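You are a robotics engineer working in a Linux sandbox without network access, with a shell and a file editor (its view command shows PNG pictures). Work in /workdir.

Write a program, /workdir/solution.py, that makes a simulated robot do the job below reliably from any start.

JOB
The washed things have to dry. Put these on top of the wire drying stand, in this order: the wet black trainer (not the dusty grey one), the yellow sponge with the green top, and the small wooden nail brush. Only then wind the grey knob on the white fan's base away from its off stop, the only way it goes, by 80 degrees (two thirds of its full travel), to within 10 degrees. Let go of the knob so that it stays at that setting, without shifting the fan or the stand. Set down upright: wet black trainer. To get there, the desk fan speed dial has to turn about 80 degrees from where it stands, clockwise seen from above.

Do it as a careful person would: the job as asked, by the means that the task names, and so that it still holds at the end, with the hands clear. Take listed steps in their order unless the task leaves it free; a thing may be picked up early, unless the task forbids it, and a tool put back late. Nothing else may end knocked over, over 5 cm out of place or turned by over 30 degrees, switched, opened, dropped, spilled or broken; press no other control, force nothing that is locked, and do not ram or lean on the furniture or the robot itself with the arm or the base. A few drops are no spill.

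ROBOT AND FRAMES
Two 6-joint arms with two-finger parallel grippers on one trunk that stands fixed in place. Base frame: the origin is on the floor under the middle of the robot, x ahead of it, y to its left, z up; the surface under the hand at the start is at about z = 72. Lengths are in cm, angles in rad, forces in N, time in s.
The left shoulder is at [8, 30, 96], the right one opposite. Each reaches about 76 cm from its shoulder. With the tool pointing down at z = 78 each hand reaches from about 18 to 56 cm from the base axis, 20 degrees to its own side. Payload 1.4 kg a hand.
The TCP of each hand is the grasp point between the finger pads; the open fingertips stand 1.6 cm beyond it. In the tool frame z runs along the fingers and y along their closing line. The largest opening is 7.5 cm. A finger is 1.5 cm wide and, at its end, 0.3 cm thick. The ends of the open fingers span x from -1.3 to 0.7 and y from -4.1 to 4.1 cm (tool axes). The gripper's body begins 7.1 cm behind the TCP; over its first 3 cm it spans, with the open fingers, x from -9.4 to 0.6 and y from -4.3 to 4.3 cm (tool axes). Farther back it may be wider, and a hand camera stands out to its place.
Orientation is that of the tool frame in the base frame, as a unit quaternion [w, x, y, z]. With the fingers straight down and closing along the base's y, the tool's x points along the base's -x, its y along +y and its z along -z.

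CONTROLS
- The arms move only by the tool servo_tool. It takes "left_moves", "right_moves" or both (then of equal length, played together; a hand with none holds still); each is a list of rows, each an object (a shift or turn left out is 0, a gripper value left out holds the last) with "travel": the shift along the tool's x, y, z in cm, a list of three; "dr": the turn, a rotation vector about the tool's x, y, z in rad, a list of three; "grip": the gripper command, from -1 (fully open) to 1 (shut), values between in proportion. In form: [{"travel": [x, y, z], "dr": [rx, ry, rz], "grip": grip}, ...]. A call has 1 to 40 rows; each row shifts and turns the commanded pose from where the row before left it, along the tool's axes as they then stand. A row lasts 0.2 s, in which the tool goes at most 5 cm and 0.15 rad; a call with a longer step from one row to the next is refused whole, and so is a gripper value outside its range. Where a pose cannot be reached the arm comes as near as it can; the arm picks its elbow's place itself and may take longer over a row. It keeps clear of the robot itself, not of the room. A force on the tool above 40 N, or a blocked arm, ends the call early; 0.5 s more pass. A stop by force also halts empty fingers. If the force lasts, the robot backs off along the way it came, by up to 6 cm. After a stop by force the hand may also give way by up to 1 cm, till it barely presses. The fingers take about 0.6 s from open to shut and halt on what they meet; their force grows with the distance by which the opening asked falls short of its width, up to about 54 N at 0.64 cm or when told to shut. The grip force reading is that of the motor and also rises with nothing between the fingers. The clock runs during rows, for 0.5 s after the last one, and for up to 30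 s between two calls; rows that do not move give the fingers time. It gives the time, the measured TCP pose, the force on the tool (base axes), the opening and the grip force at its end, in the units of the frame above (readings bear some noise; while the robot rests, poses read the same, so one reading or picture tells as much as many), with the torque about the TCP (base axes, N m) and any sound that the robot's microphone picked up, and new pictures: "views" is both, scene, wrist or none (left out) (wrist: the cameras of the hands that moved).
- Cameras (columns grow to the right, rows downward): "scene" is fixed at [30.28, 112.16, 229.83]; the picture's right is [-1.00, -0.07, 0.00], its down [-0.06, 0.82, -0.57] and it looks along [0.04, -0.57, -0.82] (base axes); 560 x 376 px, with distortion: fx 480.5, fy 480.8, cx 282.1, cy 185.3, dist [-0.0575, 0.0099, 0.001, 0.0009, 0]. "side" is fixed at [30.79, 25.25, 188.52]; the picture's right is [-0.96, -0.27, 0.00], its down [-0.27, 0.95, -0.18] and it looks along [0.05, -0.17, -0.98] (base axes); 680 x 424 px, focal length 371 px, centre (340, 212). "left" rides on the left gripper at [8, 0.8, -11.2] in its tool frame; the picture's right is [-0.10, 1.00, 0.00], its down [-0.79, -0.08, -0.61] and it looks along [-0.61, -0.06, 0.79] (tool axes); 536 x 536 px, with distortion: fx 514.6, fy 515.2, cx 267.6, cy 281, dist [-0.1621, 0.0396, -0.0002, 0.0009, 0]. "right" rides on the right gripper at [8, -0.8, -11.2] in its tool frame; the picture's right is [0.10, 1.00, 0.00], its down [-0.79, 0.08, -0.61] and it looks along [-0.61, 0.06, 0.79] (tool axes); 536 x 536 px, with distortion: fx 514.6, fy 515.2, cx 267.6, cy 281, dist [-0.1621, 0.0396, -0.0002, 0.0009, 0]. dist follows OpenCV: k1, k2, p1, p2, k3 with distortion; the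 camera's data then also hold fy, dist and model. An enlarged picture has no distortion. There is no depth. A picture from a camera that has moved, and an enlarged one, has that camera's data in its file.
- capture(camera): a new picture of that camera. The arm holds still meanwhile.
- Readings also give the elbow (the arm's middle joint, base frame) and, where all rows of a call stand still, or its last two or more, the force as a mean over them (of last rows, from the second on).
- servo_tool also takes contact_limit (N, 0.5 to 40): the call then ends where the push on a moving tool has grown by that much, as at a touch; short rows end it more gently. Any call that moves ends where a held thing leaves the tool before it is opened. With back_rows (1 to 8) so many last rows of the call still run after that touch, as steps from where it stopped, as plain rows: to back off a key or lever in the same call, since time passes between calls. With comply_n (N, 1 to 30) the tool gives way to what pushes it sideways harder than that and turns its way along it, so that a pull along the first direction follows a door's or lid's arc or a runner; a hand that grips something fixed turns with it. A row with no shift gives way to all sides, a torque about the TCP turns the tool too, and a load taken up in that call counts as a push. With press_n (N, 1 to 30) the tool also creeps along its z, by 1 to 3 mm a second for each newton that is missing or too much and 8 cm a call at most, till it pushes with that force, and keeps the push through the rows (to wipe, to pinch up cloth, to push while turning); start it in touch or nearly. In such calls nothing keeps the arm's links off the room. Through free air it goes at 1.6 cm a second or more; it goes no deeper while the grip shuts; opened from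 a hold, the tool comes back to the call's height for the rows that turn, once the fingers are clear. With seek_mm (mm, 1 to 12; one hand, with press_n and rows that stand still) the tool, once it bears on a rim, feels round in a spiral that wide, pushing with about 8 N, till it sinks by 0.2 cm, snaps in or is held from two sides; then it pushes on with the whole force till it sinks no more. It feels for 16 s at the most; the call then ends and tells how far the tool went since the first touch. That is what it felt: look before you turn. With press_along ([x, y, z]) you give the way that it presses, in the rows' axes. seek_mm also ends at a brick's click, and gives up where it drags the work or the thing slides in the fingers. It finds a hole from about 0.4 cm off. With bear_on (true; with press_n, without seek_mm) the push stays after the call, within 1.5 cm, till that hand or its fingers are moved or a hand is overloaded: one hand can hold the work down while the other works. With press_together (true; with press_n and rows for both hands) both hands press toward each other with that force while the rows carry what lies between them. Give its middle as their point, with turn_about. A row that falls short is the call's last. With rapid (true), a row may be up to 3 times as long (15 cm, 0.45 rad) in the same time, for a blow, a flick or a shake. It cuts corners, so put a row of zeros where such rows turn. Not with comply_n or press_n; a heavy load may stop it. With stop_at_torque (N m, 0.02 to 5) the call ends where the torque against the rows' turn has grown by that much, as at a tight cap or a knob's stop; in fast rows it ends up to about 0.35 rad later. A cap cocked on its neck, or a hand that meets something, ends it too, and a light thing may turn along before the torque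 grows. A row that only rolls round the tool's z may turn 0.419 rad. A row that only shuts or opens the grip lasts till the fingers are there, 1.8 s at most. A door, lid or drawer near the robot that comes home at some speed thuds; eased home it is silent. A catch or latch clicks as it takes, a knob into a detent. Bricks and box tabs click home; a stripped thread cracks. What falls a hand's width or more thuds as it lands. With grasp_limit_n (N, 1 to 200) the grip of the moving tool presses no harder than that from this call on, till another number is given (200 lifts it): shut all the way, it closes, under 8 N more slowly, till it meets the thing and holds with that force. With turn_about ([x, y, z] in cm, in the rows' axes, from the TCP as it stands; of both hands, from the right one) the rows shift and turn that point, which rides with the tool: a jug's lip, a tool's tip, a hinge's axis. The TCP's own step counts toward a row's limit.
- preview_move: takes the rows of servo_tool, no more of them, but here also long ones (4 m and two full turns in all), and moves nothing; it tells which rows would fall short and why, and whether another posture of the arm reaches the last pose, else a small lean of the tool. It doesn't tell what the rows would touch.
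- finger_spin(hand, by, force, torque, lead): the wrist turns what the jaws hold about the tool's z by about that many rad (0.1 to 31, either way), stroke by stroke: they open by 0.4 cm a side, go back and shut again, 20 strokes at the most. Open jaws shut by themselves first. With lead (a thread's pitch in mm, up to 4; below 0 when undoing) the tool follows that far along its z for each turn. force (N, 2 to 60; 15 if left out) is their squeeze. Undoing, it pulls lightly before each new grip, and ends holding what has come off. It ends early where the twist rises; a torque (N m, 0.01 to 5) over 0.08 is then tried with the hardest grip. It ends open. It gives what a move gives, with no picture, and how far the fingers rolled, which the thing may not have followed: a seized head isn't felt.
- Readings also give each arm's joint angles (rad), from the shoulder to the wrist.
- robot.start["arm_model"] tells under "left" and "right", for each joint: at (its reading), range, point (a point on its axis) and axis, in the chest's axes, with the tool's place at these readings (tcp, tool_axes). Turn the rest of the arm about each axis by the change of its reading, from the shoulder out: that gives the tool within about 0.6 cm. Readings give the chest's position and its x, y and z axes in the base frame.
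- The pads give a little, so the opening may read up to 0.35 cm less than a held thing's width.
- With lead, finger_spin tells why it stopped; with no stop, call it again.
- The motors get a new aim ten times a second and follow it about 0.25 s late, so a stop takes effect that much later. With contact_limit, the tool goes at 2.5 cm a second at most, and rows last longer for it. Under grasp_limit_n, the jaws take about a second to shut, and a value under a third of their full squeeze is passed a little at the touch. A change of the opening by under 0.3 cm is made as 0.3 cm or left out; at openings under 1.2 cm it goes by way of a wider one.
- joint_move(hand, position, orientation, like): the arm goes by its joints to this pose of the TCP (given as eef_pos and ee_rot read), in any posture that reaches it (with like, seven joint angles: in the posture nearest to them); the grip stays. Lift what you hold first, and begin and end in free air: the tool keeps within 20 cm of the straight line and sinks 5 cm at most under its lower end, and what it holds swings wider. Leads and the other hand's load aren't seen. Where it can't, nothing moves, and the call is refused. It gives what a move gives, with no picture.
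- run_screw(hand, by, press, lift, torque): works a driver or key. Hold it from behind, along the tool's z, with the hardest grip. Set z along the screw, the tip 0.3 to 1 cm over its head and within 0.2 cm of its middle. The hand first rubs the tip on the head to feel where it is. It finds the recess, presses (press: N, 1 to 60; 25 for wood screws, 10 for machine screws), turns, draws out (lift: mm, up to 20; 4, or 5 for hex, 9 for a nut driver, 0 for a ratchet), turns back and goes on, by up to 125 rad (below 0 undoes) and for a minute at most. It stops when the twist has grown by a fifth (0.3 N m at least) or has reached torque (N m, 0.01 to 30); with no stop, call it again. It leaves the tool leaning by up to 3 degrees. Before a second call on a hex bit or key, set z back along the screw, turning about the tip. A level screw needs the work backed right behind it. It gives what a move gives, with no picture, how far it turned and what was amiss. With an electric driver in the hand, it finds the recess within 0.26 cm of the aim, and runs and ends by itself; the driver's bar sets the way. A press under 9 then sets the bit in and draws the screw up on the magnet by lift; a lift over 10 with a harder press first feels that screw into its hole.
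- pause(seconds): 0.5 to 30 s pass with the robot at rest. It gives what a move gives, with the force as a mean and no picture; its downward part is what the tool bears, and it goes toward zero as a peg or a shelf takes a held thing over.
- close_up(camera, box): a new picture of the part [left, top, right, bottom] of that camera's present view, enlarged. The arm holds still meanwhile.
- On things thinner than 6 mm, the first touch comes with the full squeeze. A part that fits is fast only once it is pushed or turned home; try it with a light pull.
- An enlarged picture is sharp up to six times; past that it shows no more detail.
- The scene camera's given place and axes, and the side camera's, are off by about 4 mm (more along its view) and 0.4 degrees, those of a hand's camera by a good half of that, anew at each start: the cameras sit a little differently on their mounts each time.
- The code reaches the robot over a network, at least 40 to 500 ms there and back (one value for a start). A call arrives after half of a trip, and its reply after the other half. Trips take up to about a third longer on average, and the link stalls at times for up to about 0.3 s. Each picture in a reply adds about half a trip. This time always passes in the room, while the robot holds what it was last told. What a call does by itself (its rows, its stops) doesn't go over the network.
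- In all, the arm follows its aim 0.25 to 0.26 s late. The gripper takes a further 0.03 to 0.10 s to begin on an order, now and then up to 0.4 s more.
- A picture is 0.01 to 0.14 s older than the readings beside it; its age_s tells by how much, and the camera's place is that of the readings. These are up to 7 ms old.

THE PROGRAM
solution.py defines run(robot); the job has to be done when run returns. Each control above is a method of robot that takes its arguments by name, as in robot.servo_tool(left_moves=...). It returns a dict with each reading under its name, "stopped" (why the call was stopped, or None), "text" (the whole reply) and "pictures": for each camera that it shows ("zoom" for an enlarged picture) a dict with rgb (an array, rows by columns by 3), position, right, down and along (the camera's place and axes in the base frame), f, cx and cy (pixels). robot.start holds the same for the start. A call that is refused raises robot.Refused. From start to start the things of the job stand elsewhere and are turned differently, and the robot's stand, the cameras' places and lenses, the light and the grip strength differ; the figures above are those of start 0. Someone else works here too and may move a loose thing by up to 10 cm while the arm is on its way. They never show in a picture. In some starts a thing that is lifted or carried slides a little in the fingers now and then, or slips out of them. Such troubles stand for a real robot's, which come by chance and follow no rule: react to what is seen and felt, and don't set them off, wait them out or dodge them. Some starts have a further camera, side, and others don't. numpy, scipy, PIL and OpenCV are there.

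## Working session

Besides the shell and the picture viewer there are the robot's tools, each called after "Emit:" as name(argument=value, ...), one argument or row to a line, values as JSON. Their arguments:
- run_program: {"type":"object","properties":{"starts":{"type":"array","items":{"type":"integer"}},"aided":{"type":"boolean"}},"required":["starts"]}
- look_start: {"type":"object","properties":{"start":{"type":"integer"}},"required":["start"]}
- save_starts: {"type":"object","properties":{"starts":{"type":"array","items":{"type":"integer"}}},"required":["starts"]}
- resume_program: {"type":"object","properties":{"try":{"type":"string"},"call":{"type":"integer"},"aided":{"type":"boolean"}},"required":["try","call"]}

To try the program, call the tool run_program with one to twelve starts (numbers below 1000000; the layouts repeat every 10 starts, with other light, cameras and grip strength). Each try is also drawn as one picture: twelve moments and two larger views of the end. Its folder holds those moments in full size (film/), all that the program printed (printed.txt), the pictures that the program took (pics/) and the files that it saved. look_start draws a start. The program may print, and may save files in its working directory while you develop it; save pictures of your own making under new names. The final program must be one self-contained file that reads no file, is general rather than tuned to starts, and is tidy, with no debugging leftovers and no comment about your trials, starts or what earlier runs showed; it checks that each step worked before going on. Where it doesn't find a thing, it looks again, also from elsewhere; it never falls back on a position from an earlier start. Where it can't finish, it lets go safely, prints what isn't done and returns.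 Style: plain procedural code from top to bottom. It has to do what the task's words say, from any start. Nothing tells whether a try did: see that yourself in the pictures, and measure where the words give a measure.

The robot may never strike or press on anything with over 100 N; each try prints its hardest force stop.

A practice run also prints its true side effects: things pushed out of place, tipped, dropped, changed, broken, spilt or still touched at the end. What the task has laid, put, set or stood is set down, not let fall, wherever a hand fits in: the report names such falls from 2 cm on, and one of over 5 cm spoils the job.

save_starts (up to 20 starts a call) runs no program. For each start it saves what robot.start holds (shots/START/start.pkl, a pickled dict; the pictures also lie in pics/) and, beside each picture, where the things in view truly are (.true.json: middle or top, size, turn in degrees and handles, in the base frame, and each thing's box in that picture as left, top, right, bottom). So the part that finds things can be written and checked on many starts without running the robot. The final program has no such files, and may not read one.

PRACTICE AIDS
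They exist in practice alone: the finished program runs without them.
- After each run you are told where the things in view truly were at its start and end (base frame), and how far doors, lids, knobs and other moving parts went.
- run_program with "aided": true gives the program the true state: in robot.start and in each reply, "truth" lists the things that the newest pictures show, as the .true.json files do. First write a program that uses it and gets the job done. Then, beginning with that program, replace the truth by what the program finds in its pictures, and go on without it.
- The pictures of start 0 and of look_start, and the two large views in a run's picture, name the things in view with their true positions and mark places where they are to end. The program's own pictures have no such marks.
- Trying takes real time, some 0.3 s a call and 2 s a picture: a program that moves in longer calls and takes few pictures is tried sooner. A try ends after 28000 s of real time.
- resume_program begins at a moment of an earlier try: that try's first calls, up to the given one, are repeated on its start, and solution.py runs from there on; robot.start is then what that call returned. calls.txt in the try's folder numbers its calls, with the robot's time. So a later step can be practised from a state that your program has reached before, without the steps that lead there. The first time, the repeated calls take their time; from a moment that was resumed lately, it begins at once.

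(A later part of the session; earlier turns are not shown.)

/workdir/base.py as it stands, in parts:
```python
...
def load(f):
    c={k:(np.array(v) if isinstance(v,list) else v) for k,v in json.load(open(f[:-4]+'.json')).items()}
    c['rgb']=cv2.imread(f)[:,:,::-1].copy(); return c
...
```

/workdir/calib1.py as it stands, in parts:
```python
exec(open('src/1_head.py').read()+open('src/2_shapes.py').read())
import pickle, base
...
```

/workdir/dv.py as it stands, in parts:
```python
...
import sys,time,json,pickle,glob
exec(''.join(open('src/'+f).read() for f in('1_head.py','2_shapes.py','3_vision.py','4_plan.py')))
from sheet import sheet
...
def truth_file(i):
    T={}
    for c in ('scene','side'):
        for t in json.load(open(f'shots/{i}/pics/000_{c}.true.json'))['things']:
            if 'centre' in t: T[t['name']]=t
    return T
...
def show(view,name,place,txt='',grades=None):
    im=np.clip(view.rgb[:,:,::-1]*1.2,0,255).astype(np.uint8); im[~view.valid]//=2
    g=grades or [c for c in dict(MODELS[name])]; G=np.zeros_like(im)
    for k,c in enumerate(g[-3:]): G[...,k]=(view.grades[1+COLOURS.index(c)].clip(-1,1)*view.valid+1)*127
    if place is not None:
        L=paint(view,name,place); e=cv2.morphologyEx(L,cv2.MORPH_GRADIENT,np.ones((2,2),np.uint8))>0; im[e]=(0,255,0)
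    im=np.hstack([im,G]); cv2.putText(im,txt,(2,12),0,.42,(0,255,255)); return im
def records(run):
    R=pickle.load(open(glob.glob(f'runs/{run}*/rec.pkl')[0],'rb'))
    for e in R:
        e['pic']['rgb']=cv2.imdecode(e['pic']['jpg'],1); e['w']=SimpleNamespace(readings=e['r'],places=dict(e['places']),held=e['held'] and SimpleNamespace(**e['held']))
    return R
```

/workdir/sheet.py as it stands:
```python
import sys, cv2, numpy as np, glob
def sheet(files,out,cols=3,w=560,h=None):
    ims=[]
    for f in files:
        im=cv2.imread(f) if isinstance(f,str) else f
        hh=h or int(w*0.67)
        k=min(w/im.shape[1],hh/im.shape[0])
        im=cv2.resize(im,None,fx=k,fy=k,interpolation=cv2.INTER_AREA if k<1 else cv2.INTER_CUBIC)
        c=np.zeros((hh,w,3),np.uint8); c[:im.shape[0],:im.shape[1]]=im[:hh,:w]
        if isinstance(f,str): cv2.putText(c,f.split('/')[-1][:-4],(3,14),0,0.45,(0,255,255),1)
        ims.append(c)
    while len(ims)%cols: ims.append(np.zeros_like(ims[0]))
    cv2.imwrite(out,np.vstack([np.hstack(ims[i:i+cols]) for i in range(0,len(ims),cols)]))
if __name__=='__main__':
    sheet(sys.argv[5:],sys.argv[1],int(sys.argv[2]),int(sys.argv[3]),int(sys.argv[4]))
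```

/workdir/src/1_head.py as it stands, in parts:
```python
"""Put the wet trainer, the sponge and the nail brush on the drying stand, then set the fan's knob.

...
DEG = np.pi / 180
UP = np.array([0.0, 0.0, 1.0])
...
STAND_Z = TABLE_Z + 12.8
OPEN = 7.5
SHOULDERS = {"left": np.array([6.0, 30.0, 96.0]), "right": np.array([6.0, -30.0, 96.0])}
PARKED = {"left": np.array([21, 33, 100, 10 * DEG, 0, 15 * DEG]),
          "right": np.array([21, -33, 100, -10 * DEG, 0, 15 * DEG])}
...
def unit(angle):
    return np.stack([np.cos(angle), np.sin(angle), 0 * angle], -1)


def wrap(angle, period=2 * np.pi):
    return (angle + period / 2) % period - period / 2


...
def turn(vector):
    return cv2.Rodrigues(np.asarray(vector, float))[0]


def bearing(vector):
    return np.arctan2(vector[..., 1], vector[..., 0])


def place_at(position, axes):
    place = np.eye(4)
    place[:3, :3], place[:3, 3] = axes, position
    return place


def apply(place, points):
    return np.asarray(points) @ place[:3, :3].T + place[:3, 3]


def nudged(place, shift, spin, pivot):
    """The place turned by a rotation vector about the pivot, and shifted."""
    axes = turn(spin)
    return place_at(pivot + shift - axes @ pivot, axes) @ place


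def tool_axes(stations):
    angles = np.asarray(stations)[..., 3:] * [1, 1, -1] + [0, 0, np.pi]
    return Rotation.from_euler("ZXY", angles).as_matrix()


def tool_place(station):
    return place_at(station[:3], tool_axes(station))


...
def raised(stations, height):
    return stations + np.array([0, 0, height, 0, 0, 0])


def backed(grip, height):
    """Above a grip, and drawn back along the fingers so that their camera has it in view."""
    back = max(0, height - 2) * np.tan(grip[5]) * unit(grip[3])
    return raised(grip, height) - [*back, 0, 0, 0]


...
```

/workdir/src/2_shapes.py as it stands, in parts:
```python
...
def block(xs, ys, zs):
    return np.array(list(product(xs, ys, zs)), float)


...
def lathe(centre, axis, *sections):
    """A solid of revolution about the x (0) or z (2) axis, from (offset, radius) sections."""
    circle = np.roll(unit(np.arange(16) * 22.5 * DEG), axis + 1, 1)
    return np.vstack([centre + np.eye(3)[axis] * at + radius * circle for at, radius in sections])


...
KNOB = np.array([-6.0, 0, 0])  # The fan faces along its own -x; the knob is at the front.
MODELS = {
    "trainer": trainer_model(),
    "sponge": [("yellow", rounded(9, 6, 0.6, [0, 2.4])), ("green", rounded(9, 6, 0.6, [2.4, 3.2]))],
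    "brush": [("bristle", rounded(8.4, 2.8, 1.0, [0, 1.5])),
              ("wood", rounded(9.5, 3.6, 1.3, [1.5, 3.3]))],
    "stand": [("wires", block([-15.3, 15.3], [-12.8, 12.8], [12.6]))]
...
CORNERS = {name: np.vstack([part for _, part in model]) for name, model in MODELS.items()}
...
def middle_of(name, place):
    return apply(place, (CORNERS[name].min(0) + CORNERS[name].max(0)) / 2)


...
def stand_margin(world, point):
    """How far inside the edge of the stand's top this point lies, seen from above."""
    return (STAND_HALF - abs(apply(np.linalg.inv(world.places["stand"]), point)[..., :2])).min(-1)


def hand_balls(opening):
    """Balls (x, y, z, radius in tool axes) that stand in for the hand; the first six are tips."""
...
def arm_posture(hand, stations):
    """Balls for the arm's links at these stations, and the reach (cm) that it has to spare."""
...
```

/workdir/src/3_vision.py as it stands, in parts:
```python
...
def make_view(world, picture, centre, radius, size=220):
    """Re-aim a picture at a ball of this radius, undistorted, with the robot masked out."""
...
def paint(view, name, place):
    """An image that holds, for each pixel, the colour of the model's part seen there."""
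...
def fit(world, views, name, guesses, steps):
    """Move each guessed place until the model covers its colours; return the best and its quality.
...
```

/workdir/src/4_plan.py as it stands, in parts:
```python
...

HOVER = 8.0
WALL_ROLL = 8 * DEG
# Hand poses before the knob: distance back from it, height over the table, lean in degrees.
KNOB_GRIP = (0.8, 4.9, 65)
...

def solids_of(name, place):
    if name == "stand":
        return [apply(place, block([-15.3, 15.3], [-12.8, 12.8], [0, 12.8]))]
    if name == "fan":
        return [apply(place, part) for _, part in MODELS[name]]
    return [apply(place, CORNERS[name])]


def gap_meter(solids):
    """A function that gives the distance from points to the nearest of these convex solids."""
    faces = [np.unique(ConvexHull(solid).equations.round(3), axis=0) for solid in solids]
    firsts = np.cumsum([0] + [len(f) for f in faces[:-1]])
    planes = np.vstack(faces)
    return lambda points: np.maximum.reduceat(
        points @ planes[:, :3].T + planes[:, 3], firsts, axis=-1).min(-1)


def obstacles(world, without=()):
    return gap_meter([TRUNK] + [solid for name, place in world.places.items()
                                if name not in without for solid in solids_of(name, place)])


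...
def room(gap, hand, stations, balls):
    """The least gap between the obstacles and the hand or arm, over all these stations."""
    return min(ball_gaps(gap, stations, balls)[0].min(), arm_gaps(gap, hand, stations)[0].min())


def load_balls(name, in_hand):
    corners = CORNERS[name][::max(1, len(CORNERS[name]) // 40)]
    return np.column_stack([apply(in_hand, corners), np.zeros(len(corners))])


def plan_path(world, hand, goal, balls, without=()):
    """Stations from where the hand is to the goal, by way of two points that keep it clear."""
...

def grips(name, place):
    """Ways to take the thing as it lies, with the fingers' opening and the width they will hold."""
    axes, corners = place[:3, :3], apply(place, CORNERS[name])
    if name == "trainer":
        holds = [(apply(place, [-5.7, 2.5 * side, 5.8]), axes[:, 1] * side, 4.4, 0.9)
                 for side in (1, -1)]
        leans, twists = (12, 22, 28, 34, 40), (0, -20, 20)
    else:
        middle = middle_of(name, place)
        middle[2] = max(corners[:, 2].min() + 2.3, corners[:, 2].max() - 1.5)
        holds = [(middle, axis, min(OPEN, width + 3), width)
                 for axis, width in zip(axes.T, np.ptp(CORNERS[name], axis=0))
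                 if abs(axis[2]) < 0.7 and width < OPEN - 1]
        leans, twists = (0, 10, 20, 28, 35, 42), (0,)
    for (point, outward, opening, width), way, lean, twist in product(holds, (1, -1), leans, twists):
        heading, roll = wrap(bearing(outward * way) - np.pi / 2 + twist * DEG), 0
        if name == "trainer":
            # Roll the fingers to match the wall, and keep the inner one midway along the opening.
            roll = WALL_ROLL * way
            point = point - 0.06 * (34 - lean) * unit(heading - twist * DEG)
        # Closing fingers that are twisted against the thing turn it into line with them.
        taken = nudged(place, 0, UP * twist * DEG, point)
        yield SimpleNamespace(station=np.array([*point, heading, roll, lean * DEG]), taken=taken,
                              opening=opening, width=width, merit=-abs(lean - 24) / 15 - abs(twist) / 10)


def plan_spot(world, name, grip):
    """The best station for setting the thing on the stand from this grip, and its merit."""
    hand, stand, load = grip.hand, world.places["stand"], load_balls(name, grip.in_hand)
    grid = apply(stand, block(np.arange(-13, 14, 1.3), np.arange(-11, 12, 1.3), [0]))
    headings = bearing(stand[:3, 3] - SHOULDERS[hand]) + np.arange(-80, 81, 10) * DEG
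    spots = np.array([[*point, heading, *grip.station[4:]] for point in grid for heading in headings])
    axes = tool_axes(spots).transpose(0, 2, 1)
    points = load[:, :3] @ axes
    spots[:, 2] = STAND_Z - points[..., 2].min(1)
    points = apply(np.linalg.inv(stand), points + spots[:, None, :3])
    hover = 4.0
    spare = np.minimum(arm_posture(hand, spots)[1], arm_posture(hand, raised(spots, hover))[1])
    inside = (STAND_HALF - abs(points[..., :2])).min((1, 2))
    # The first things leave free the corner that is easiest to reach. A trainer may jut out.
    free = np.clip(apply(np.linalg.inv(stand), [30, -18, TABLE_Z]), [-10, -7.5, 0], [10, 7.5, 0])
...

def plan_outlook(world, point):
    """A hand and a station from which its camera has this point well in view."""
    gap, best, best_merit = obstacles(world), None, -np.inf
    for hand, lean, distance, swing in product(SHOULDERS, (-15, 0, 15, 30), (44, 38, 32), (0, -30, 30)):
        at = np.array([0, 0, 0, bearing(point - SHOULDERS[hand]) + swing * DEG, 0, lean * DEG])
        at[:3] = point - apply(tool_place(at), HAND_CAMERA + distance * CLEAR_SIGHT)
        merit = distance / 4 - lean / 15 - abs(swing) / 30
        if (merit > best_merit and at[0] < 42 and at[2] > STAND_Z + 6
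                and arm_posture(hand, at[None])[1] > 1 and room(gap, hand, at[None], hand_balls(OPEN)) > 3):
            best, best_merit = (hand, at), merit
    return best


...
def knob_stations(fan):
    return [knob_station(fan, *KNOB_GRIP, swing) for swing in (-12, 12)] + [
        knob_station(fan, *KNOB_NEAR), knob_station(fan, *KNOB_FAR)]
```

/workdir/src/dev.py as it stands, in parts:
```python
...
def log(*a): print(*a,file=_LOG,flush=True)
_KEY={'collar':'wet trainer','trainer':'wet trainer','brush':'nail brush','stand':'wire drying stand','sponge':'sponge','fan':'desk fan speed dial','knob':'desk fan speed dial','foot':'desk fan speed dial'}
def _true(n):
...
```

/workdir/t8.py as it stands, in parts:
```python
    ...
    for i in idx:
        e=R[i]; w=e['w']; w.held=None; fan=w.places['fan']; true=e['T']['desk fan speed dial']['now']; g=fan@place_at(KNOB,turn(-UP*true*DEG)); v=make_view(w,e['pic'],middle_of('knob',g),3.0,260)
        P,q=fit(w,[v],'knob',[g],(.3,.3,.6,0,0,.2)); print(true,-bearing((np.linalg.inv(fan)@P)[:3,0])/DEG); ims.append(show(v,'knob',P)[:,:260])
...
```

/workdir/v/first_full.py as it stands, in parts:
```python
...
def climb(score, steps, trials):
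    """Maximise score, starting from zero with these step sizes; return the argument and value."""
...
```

View /workdir/v/a.png

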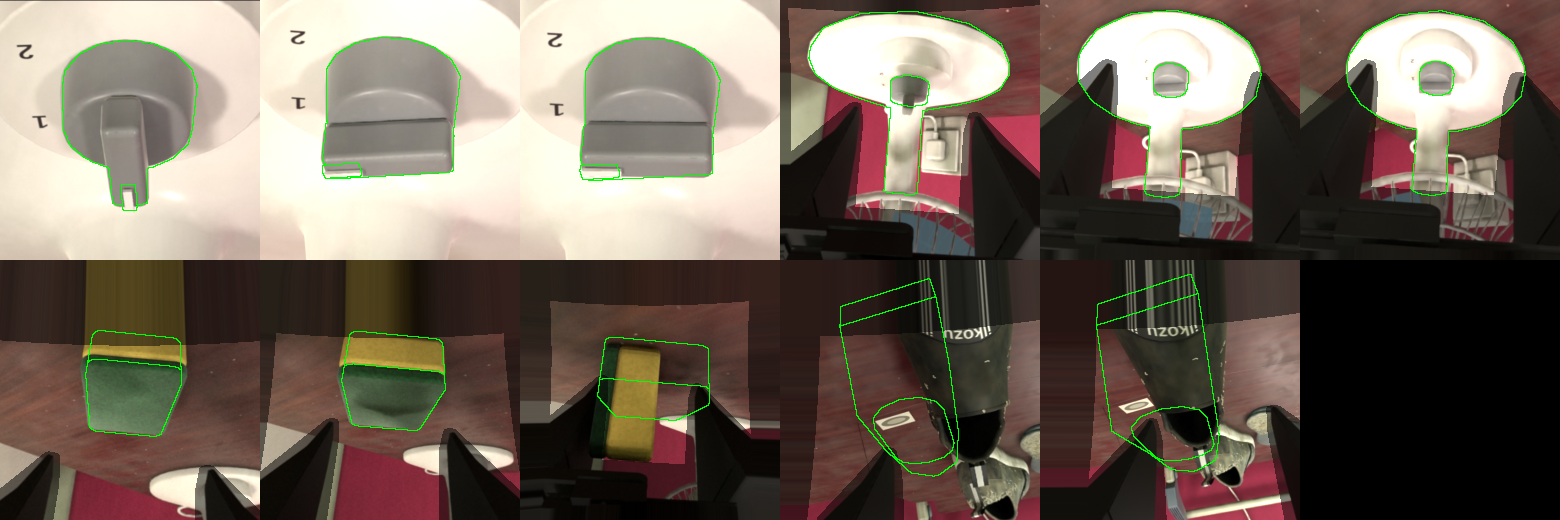

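```bash
cd /workdir && python3 - <<'E'
s=open('src/4_plan.py').read()
a=s.index('def grips('); b=s.index('def plan_outlook(')
s=s[:a]+'''def grips(name, place):
    """Ways to take the thing as it lies, with the fingers' opening and the width they will hold."""
    axes, corners = place[:3, :3], apply(place, CORNERS[name])
    if name == "trainer":
        # One finger goes inside the collar. Both are rolled to match its wall, which leans inward.
        holds = [(apply(place, [-5.7, 2.5 * side, 5.8]), axes[:, 1] * side, 0.9) for side in (1, -1)]
        styles = [(lean, twist, 0.06 * (34 - lean), 8)
                  for lean in (12, 22, 28, 34, 40) for twist in (0, -10, 10, -20, 20)]
    else:
        middle = middle_of(name, place)
        middle[2] = max(corners[:, 2].min() + 2.3, corners[:, 2].max() - 1.5)
        holds = [(middle, axis, width) for axis, width in zip(axes.T, np.ptp(CORNERS[name], axis=0))
                 if abs(axis[2]) < 0.7 and width < OPEN - 1]
        styles = product((0, 10, 20, 28, 35, 42), (0, -15, 15), (0, 2), [0])
    for (point, outward, width), way, (lean, twist, back, roll) in product(holds, (1, -1), styles):
        heading = wrap(bearing(outward * way) - np.pi / 2)
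        point = point - back * unit(heading)
        opening = min(OPEN, width + (3.5 if name == "trainer" else 2.6))
        if not twist or opening < OPEN:
            # Closing fingers that are twisted against the thing turn it into line with them.
            aligned = np.array([*point, heading, way * roll * DEG, lean * DEG])
            yield SimpleNamespace(
                name=name, station=aligned + [0, 0, 0, twist * DEG, 0, 0], opening=opening,
                width=width, in_hand=np.linalg.inv(tool_place(aligned)) @ place,
                merit=-abs(lean - 24) / 15 - abs(twist) / 10 - back / 5)


def clear_grips(world, name, without=()):
    """The grips that a hand can reach and has room for, best first; of like ones only the best."""
    gap, best = obstacles(world, (name, *without)), {}
    for hand in SHOULDERS:
        for grip in grips(name, world.places[name]):
            descent = np.array([backed(grip.station, height) for height in (0, LOW, HOVER)])
            spare = arm_posture(hand, descent)[1].min()
            clear = room(gap, hand, descent, hand_balls(grip.opening)) if spare > 0.5 else -1
            grip.hand = hand
            grip.merit += 0.5 * min(spare, 3) + min(clear, 3) + 2 * min(clear - 1.5, 0)
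            kind = (hand, *grip.in_hand.round(1).ravel())
            if clear > 0 and (kind not in best or grip.merit > best[kind].merit):
                best[kind] = grip
    return sorted(best.values(), key=lambda grip: -grip.merit)


def spots_for(world, grips):
    """Ways to set a thing on the stand from these grips: the best for each place and direction."""
    name, stand = grips[0].name, world.places["stand"]
    grid = apply(stand, block(np.arange(-13.5, 14, 1.5), np.arange(-12, 13, 1.5), [0]))
    least, ample = (-2.5, 1.0) if name == "trainer" else (0, 2.5)
    knob_hand = np.vstack([apply(tool_place(at), hand_balls(OPEN)[:, :3])
                           for at in knob_stations(world.places["fan"])])
    found = []
    for grip in grips:
        headings = bearing(stand[:3, 3] - SHOULDERS[grip.hand]) + np.arange(-80, 81, 10) * DEG
        spots = np.array([[*point, heading, *grip.station[4:]] for point in grid for heading in headings])
        points = load_balls(grip)[:, :3] @ tool_axes(spots).transpose(0, 2, 1)
        spots[:, 2] = STAND_Z - points[..., 2].min(1)
        points += spots[:, None, :3]
        inside, middles = stand_margin(world, points).min(1), points.mean(1)
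        spare = np.minimum(*(arm_posture(grip.hand, raised(spots, up))[1] for up in (0, LOW)))
        wires_crossed = np.ptp(points @ stand[:3, 0], axis=1) / 1.5
        to_knob_hand = np.linalg.norm(middles[:, None] - knob_hand, axis=-1).min(1)
        merits = (grip.merit + np.minimum(inside, ample) + np.minimum(spare, 2)
                  + np.minimum(wires_crossed, 4) + np.minimum(to_knob_hand - 11, 0))
        for i in np.flatnonzero((inside > least) & (spare > 0.7)):
            cell = (*(middles[i, :2] // 2.2), spots[i, 3] // (22 * DEG))
            found.append((merits[i], cell, grip, spots[i]))

    gap, best = obstacles(world, (name, "stand")), {}
    for merit, cell, grip, spot in sorted(found, key=lambda entry: -entry[0]):
        if cell not in best:
            balls = np.vstack([hand_balls(release_opening(grip)), load_balls(grip)])
            way_out = np.array([spot, backed(spot, LOW), backed(spot, HOVER)])
            clear = room(gap, grip.hand, way_out, balls)
            best[cell] = clear > 0.7 and SimpleNamespace(
                grip=grip, station=spot, place=tool_place(spot) @ grip.in_hand,
                merit=merit + crowding(clear),
                balls=np.vstack([np.column_stack([apply(tool_place(at), balls[:, :3]), balls[:, 3]])
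                                 for at in (spot, way_out[2], grip.station)]))
    return list(filter(None, best.values()))


def release_opening(grip):
    return min(grip.opening, grip.width + (3.5 if grip.name == "trainer" else 1.5))


def crowding(gap):
    return np.minimum(gap - 3, 0) - 20 * (gap < 0.7)


def plan_spot(world, grips):
    """Choose a grip and a spot on the stand that also leave room for the things still to come."""
    first = THINGS.index(grips[0].name)
    choices = [spots_for(world, grips)]
    if not choices[0]:
        return None
    for later in range(first + 1, len(THINGS)):
        grips = clear_grips(world, THINGS[later], without=THINGS[first:later])
        choices.append(grips and spots_for(world, grips))
    choices = list(filter(None, choices))

    def conflicts(earlier, later):
        gap = gap_meter(solids_of(earlier[0].grip.name, np.eye(4)))
        balls = np.array([spot.balls for spot in later], np.float32)
        return np.array([crowding((gap(apply(np.linalg.inv(spot.place), balls[..., :3]))
                                   - balls[..., 3]).min(1)) for spot in earlier])

    merits = [np.array([spot.merit for spot in spots]) for spots in choices]
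    if len(choices) == 2:
        merits[0] += (conflicts(*choices) + merits[1]).max(1)
    if len(choices) == 3:
        rest = conflicts(*choices[1:]) + merits[1][:, None] + merits[2]
        merits[0] += [(rest + second[:, None] + third).max() for second, third in
                      zip(conflicts(choices[0], choices[1]), conflicts(choices[0], choices[2]))]
    return choices[0][merits[0].argmax()]


'''+s[b:]
s=s.replace('''def load_balls(name, in_hand):
    corners = CORNERS[name][::max(1, len(CORNERS[name]) // 40)]
    return np.column_stack([apply(in_hand, corners), np.zeros(len(corners))])''','''def load_balls(grip):
    """The outermost points of the held thing, in tool axes, as balls of no size."""
    corners = CORNERS[grip.name]
    corners = corners[np.unique((corners @ block(*[(-1, 0, 1)] * 3).T).argmax(0))]
    return np.column_stack([apply(grip.in_hand, corners), np.zeros(len(corners))])''')
s=s.replace('''HOVER = 8.0
WALL_ROLL = 8 * DEG
''','''HOVER, LOW = 8.0, 4.5  # Heights over a grip: where the hand arrives, and where it goes straight down.
''')
s=s.replace('''    return [apply(place, CORNERS[name])]
''','''    return [apply(place, CORNERS[name] * [1, 1, 1.2 if name == "trainer" else 1])]
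''')
open('src/4_plan.py','w').write(s)
s=open('src/1_head.py').read()
s=s.replace("max(0, height - 2)","max(0, height - LOW)").replace("OPEN = 7.5\n","OPEN = 7.5\nTHINGS = [\"trainer\", \"sponge\", \"brush\"]\n")
open('src/1_head.py','w').write(s)
E
cat > mc.py <<'E'
import sys,time,json
exec(''.join(open('src/'+f).read() for f in('1_head.py','2_shapes.py','4_plan.py')))
from sheet import sheet
def station(w,h): return w.at[h]
def truth(i):
    T={}
    for c in ('scene','side'):
        for t in json.load(open(f'shots/{i}/pics/000_{c}.true.json'))['things']:
            if 'centre' in t: T[t['name']]=t
    return T
def places(T):
    P={}
    for n,k in (('trainer','wet trainer'),('brush','nail brush'),('stand','wire drying stand')):
        P[n]=place_at([*T[k]['centre'][:2],72],turn(UP*T[k]['yaw']*DEG))
    c=np.array(T['sponge']['corners'])[:,:2]; D=(c[:,None]-c).reshape(-1,2); d=np.linalg.norm(D,axis=1); yaw=bearing(D[abs(d-9).argmin()]) if abs(d-9).min()<abs(d-6).min()+.1 else bearing(D[abs(d-6).argmin()])+np.pi/2
    P['sponge']=place_at([*T['sponge']['centre'][:2],72],turn(UP*yaw))
    P['fan']=place_at(np.array([*T['desk fan speed dial']['centre'][:2],72])+6*unit(-39*DEG),turn(UP*-39*DEG)); return P
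def draw(im,P,col): cv2.polylines(im,[cv2.convexHull((np.c_[55-P[:,1],85-P[:,0]]*4).astype(np.int32))],True,col,1)
ims=[]
for i in (eval(sys.argv[1]) if __name__=='__main__' else []):
    rng=np.random.default_rng(i); P=places(truth(i%10)); im=np.zeros((290,420,3),np.uint8)
    if i>=10:
        for n in('trainer','sponge','brush','stand'):
            for k in range(100):
                s=2 if n=='stand' else 6
                Q=nudged(P[n],np.r_[rng.uniform(-s,s,2),0],UP*rng.uniform(-3.2,3.2),P[n][:3,3])
                w=SimpleNamespace(places=P); C=apply(Q,CORNERS[n]*[1,1,0.1])
                if obstacles(w,(n,))(C).min()>2 and C[:,0].min()>21 and gap_meter(solids_of(n,Q))(np.vstack([apply(P[m],CORNERS[m]) for m in P if m!=n])).min()>2: P[n]=Q; break
    w=SimpleNamespace(places=P,at=dict(PARKED),held=None); out=[]; t0=time.time()
    for n in P:
        for S in solids_of(n,P[n]): draw(im,S,(150,150,150))
    for n in THINGS:
        G=clear_grips(w,n)
        if not G: out.append(n+' NO GRIP'); break
        sp=plan_spot(w,G)
        if not sp: out.append(n+' NO SPOT'); break
        g=sp.grip; B=hand_balls(g.opening); p1=plan_path(w,g.hand,backed(g.station,HOVER),B)
        w.at[g.hand]=raised(g.station,4); w.held=g
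        p2=plan_path(w,g.hand,raised(sp.station,4),np.vstack([B,load_balls(g)]),(n,)); w.held=None
        P[n]=sp.place; draw(im,apply(P[n],CORNERS[n]),(0,255,0))
        for s in(g.station,sp.station): draw(im,apply(tool_place(s),B[:,:3]),(0,128,255) if g.hand=='left' else (255,128,0))
        if p2: cv2.polylines(im,[(np.array([[55-s[1],85-s[0]] for s in [g.station,*p2]])*4).astype(np.int32)],False,(0,0,255))
        w.at[g.hand]=backed(sp.station,HOVER); p3=plan_path(w,g.hand,PARKED[g.hand],B); w.at=dict(PARKED)
        out.append('%s %s l%d g%.1f s%.1f%s'%(n[:2],g.hand[0],round(g.station[5]/DEG),g.merit,sp.merit-g.merit,'' if p1 and p2 and p3 else ' PATH %s'%[bool(p) for p in(p1,p2,p3)]))
    print(i,*out,'%.0fs'%(time.time()-t0),sep=' | ',flush=True)
    cv2.putText(im,str(i),(3,14),0,.5,(255,255,255)); ims.append(im)
if ims: sheet(ims[-12:],sys.argv[2] if len(sys.argv)>2 else 'v/a.png',4,420,290)
E
export OMP_NUM_THREADS=1 OPENBLAS_NUM_THREADS=1; python3 mc.py 'range(10)'
```

```text
0 | tr l l28 g3.2 s7.0 | sp r l28 g4.2 s8.5 | br l l28 g1.1 s8.4 | 47s
1 | tr l l22 g4.2 s6.8 | sp r l28 g4.2 s7.2 | br l l42 g2.2 s8.1 | 41s
2 | tr l l22 g2.2 s7.0 | sp r l42 g2.9 s8.1 | br r l28 g4.2 s8.2 | 29s
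3 | tr l l40 g3.5 s4.6 | sp r l42 g3.3 s8.5 | br r l20 g3.3 s8.3 | 36s
4 | tr l l22 g1.2 s6.9 | sp r l42 g2.6 s8.5 | br r l20 g4.2 s8.5 | 70s
5 | tr l l34 g3.8 s7.0 | sp r l35 g3.4 s8.5 | br r l28 g4.2 s8.5 | 47s
6 | tr l l28 g4.2 s7.0 | sp r l20 g4.2 s8.5 | br r l28 g0.9 s8.5 | 93s
7 | tr l l40 g3.5 s4.4 | sp r l42 g3.3 s8.5 | br l l28 g4.2 s8.3 | 24s
8 | tr l l22 g4.2 s7.0 | sp r l20 g4.2 s8.5 | br r l28 g4.2 s8.5 | 65s
9 | tr l l34 g3.8 s7.0 | sp r l20 g4.2 s8.3 | br r l28 g3.6 s8.5 | 75s
```

View /workdir/v/a.png

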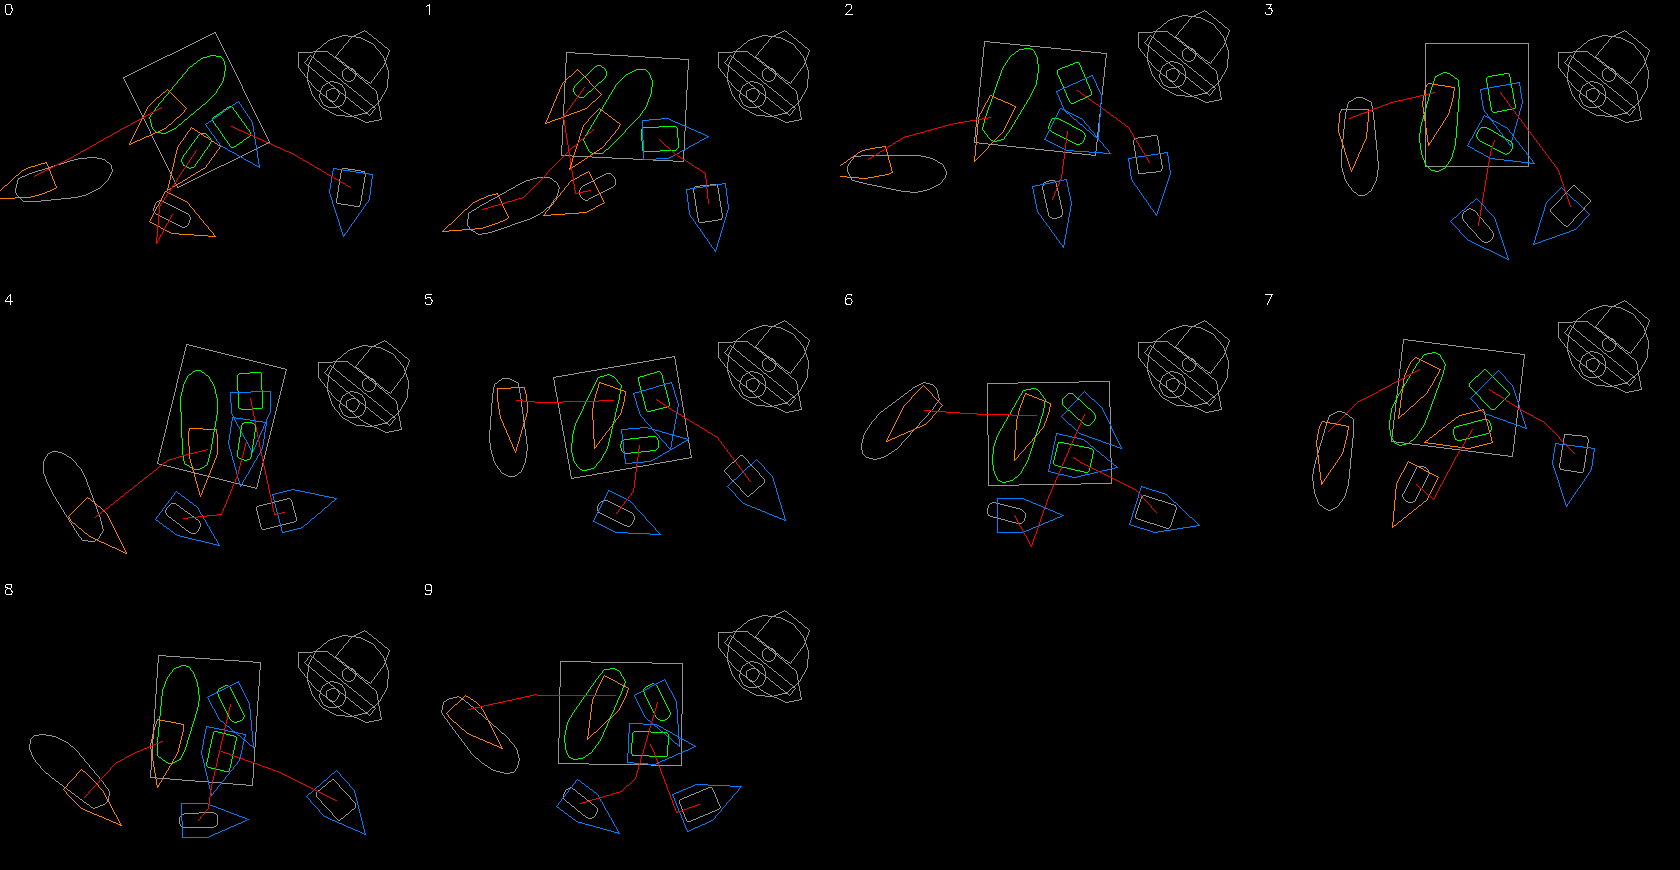

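```bash
cd /workdir && python3 - <<'E'
s=open('src/4_plan.py').read()
s=s.replace('''    faces = [np.unique(ConvexHull(solid).equations.round(3), axis=0) for solid in solids]
    firsts = np.cumsum([0] + [len(f) for f in faces[:-1]])
    planes = np.vstack(faces)
    return lambda points: np.maximum.reduceat(
        points @ planes[:, :3].T + planes[:, 3], firsts, axis=-1).min(-1)
''','''    faces = [np.unique(ConvexHull(solid).equations.round(3), axis=0) for solid in solids]

    def gap(points):
        columns = points.reshape(-1, 3).T
        gaps = [(planes[:, :3] @ columns + planes[:, 3:]).max(0) for planes in faces]
        return np.min(gaps, 0).reshape(points.shape[:-1])
    return gap
''')
s=s.replace('''    return [apply(place, CORNERS[name] * [1, 1, 1.2 if name == "trainer" else 1])]
''','''    return [apply(place, outermost(name) * [1, 1, 1.2 if name == "trainer" else 1])]
''')
s=s.replace('''def solids_of(''','''def outermost(name):
    """A few points of the model that span nearly all of it."""
    reaches = CORNERS[name] / np.ptp(CORNERS[name], axis=0) @ block(*[(-1, 0, 1)] * 3).T
    return CORNERS[name][np.unique(reaches.argmax(0))]


def solids_of(''')
s=s.replace('''    """The outermost points of the held thing, in tool axes, as balls of no size."""
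    corners = CORNERS[grip.name]
    corners = corners[np.unique((corners @ block(*[(-1, 0, 1)] * 3).T).argmax(0))]
    return np.column_stack([apply(grip.in_hand, corners), np.zeros(len(corners))])''','''    """The held thing, in tool axes, as balls of no size."""
    return np.pad(apply(grip.in_hand, outermost(grip.name)), [(0, 0), (0, 1)])''')
s=s.replace("key=lambda grip: -grip.merit)\n","key=lambda grip: -grip.merit)[:16]\n")
s=s.replace("// 2.2), spots[i, 3] // (22 * DEG))","// 2.8), spots[i, 3] // (30 * DEG))")
s=s.replace('''    least, ample = (-2.5, 1.0) if name == "trainer" else (0, 2.5)
''','''    least, ample = (-2, 1.0) if name == "trainer" else (0, 2.5)
''')
s=s.replace('''        merits = (grip.merit + np.minimum(inside, ample) + np.minimum(spare, 2)
''','''        merits = (grip.merit + 2 * np.minimum(inside, ample) + np.minimum(spare, 2)
''')
s=s.replace("(inside > least) & (spare > 0.7)","(inside > least) & (stand_margin(world, middles) > (5 if name == \"trainer\" else 2.5)) & (spare > 0.7)")
open('src/4_plan.py','w').write(s)
E
export OMP_NUM_THREADS=1 OPENBLAS_NUM_THREADS=1; python3 -m cProfile -s tottime mc.py '[3,7,6]' | head -22 | cut -c1-130
cat > t6.py <<'E'
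exec(open('dv.py').read())
D=[]
for run,idx in (('011_start0',(25,29,33)),('010_start4',(39,52)),('012_start7',(28,32,36)),('012_start6',(27,))):
    R=records(run)
    for i in idx:
        e=R[i]; w=e['w']; w.held=None; fan=w.places['fan']; true=e['T']['desk fan speed dial']['now']; g=fan@place_at(KNOB,turn(-UP*true*DEG)); c=middle_of('knob',g)
        D.append([w,make_view(w,e['pic'],c,2.6,400),g,true,fan])
def model(p):
    r0,r1,z1,hl,hw,zt,ch,m0,m1,mw,mz,mb=p
    bar=np.vstack([block([-hl,hl],[-hw,hw],[5.0,zt-ch]),block([-hl+ch,hl-ch],[-hw+ch,hw-ch],[zt])])
    return [("grey", lathe([0,0,0],2,(3.6,r0),(z1-0.15,r1),(z1,r1-0.14))),("grey",bar),("pointer",block([m0,m1],[-mw,mw],[mb,mz]))]
def cov(v,P): return (np.take_along_axis(v.grades,paint(v,'knob',P)[None],0)[0]*v.valid).sum()
p=np.array([1.58,1.46,5.04,1.4,0.39,6.04,0.1,0.7,1.42,0.1,6.1,6.02])
for it in range(5):
    MODELS['knob']=model(p)
    for d in D: d[2],q=fit(d[0],[d[1]],'knob',[d[2]],(0.1,0.1,0.3,0,0,0))
    def sc(x):
        MODELS['knob']=model(p+x); return sum(cov(d[1],d[2]) for d in D)
    x,val=climb(sc,[0,.03,.05,.05,.03,.05,.04,.1,.05,.03,.04,.04],500); p=p+x; print(p.round(2),val)
MODELS['knob']=model(p); ims=[]
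for w,v,g,true,fan in D:
    out=[]; A=np.arange(-12,13,3)
    for a in A:
        P,q=fit(w,[v],'knob',[nudged(g,0,-fan[:3,2]*a*DEG,g[:3,3])],(0.1,0.1,0.3,0,0,0)); out.append(int(cov(v,P)))
    fr=[-bearing((np.linalg.inv(fan)@fit(w,[v],'knob',[fan@place_at(KNOB,turn(-UP*(true+o+k)*DEG)) for o in (0,-25,25)],(0.3,0.3,0.6,0,0,.2))[0])[:3,0])/DEG-true for k in(-7,0,7)]
    print(true,np.array(out)-max(out),np.round(fr,1)); ims.append(show(v,'knob',g)[:,:400])
sheet(ims[:8],'v/a.png',4,400,400)
E
python3 t6.py
```

```text
3 | tr l l40 g3.5 s4.7 | sp r l42 g3.3 s6.9 | br l l35 g2.5 s9.8 | 18s
7 | tr l l40 g3.5 s5.7 | sp r l42 g2.9 s9.7 | br l l28 g4.2 s10.5 | 13s
6 | tr l l28 g4.2 s7.9 | sp r l20 g4.2 s11.0 | br r l28 g0.9 s10.9 | 17s
         9900771 function calls (9884581 primitive calls) in 48.587 seconds

   Ordered by: internal time

   ncalls  tottime  percall  cumtime  percall filename:lineno(function)
   583562    8.571    0.000    8.571    0.000 {method 'reduce' of 'numpy.ufunc' objects}
    43846    7.259    0.000    7.547    0.000 <string>:70(tool_axes)
       18    7.196    0.400   29.269    1.626 <string>:390(spots_for)
    29095    6.146    0.000    8.926    0.000 <string>:282(gap)
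    16359    2.293    0.000    2.296    0.000 <string>:60(apply)
    16508    2.275    0.000   12.544    0.001 <string>:227(arm_posture)
     8274    1.490    0.000    4.579    0.001 _linalg.py:2623(norm)
    64952    1.100    0.000    1.820    0.000 function_base.py:26(linspace)
    69000    1.000    0.000    1.105    0.000 shape_base.py:380(stack)
    71831    0.699    0.000    0.699    0.000 {built-in method numpy.array}
    33016    0.602    0.000    2.027    0.000 numeric.py:1556(cross)
   200876    0.500    0.000    0.768    0.000 numeric.py:1420(normalize_axis_tuple)
    13804    0.399    0.000    5.639    0.000 <string>:294(ball_gaps)
   100434    0.343    0.000    1.272    0.000 numeric.py:1482(moveaxis)
[1.58 1.45 5.04 1.4  0.39 6.02 0.06 0.58 1.35 0.1  6.21 6.16] 383936.3125
[1.58 1.45 5.03 1.4  0.39 6.02 0.06 0.57 1.37 0.1  6.22 6.17] 384303.875
[1.58 1.45 5.03 1.4  0.39 6.02 0.06 0.57 1.38 0.1  6.23 6.17] 384401.8125
[1.58 1.45 5.03 1.4  0.39 6.03 0.06 0.57 1.4  0.1  6.24 6.17] 384461.125
[1.58 1.45 5.03 1.4  0.39 6.03 0.06 0.57 1.41 0.1  6.24 6.17] 384497.28125
0.0 [-2329 -1594  -920  -201     0  -576 -1160 -1859 -2571] [-0.6 -0.9 -1.7]
60.2 [-1414  -798  -322     0     0  -314  -648  -935 -1215] [-2.2 -1.7 -2. ]
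74.4 [-1422  -984  -608  -266     0  -207  -587 -1024 -1479] [-1.   0.   0.1]
0.0 [-2525 -1789 -1076  -401     0  -406  -938 -1507 -2161] [-1.   0.1 -0.4]
75.3 [-1103  -744  -448  -161     0  -308  -695 -1155 -1525] [-0.2 -0.2 -0.5]
0.0 [-2484 -1757 -1089  -418     0  -428  -995 -1610 -2310] [ 0.4 -0.1 -0.5]
77.8 [-1267  -903  -526  -206     0  -257  -707 -1086 -1455] [-0.4 -1.4 -0.5]
85.8 [ -907  -550  -243     0   -71  -434  -831 -1095 -1321] [-4.2 -3.3 -3.6]
0.0 [-1899 -1238  -619    -5     0  -381 -1071 -1764 -2431] [-2.8 -2.5 -2.4]
```

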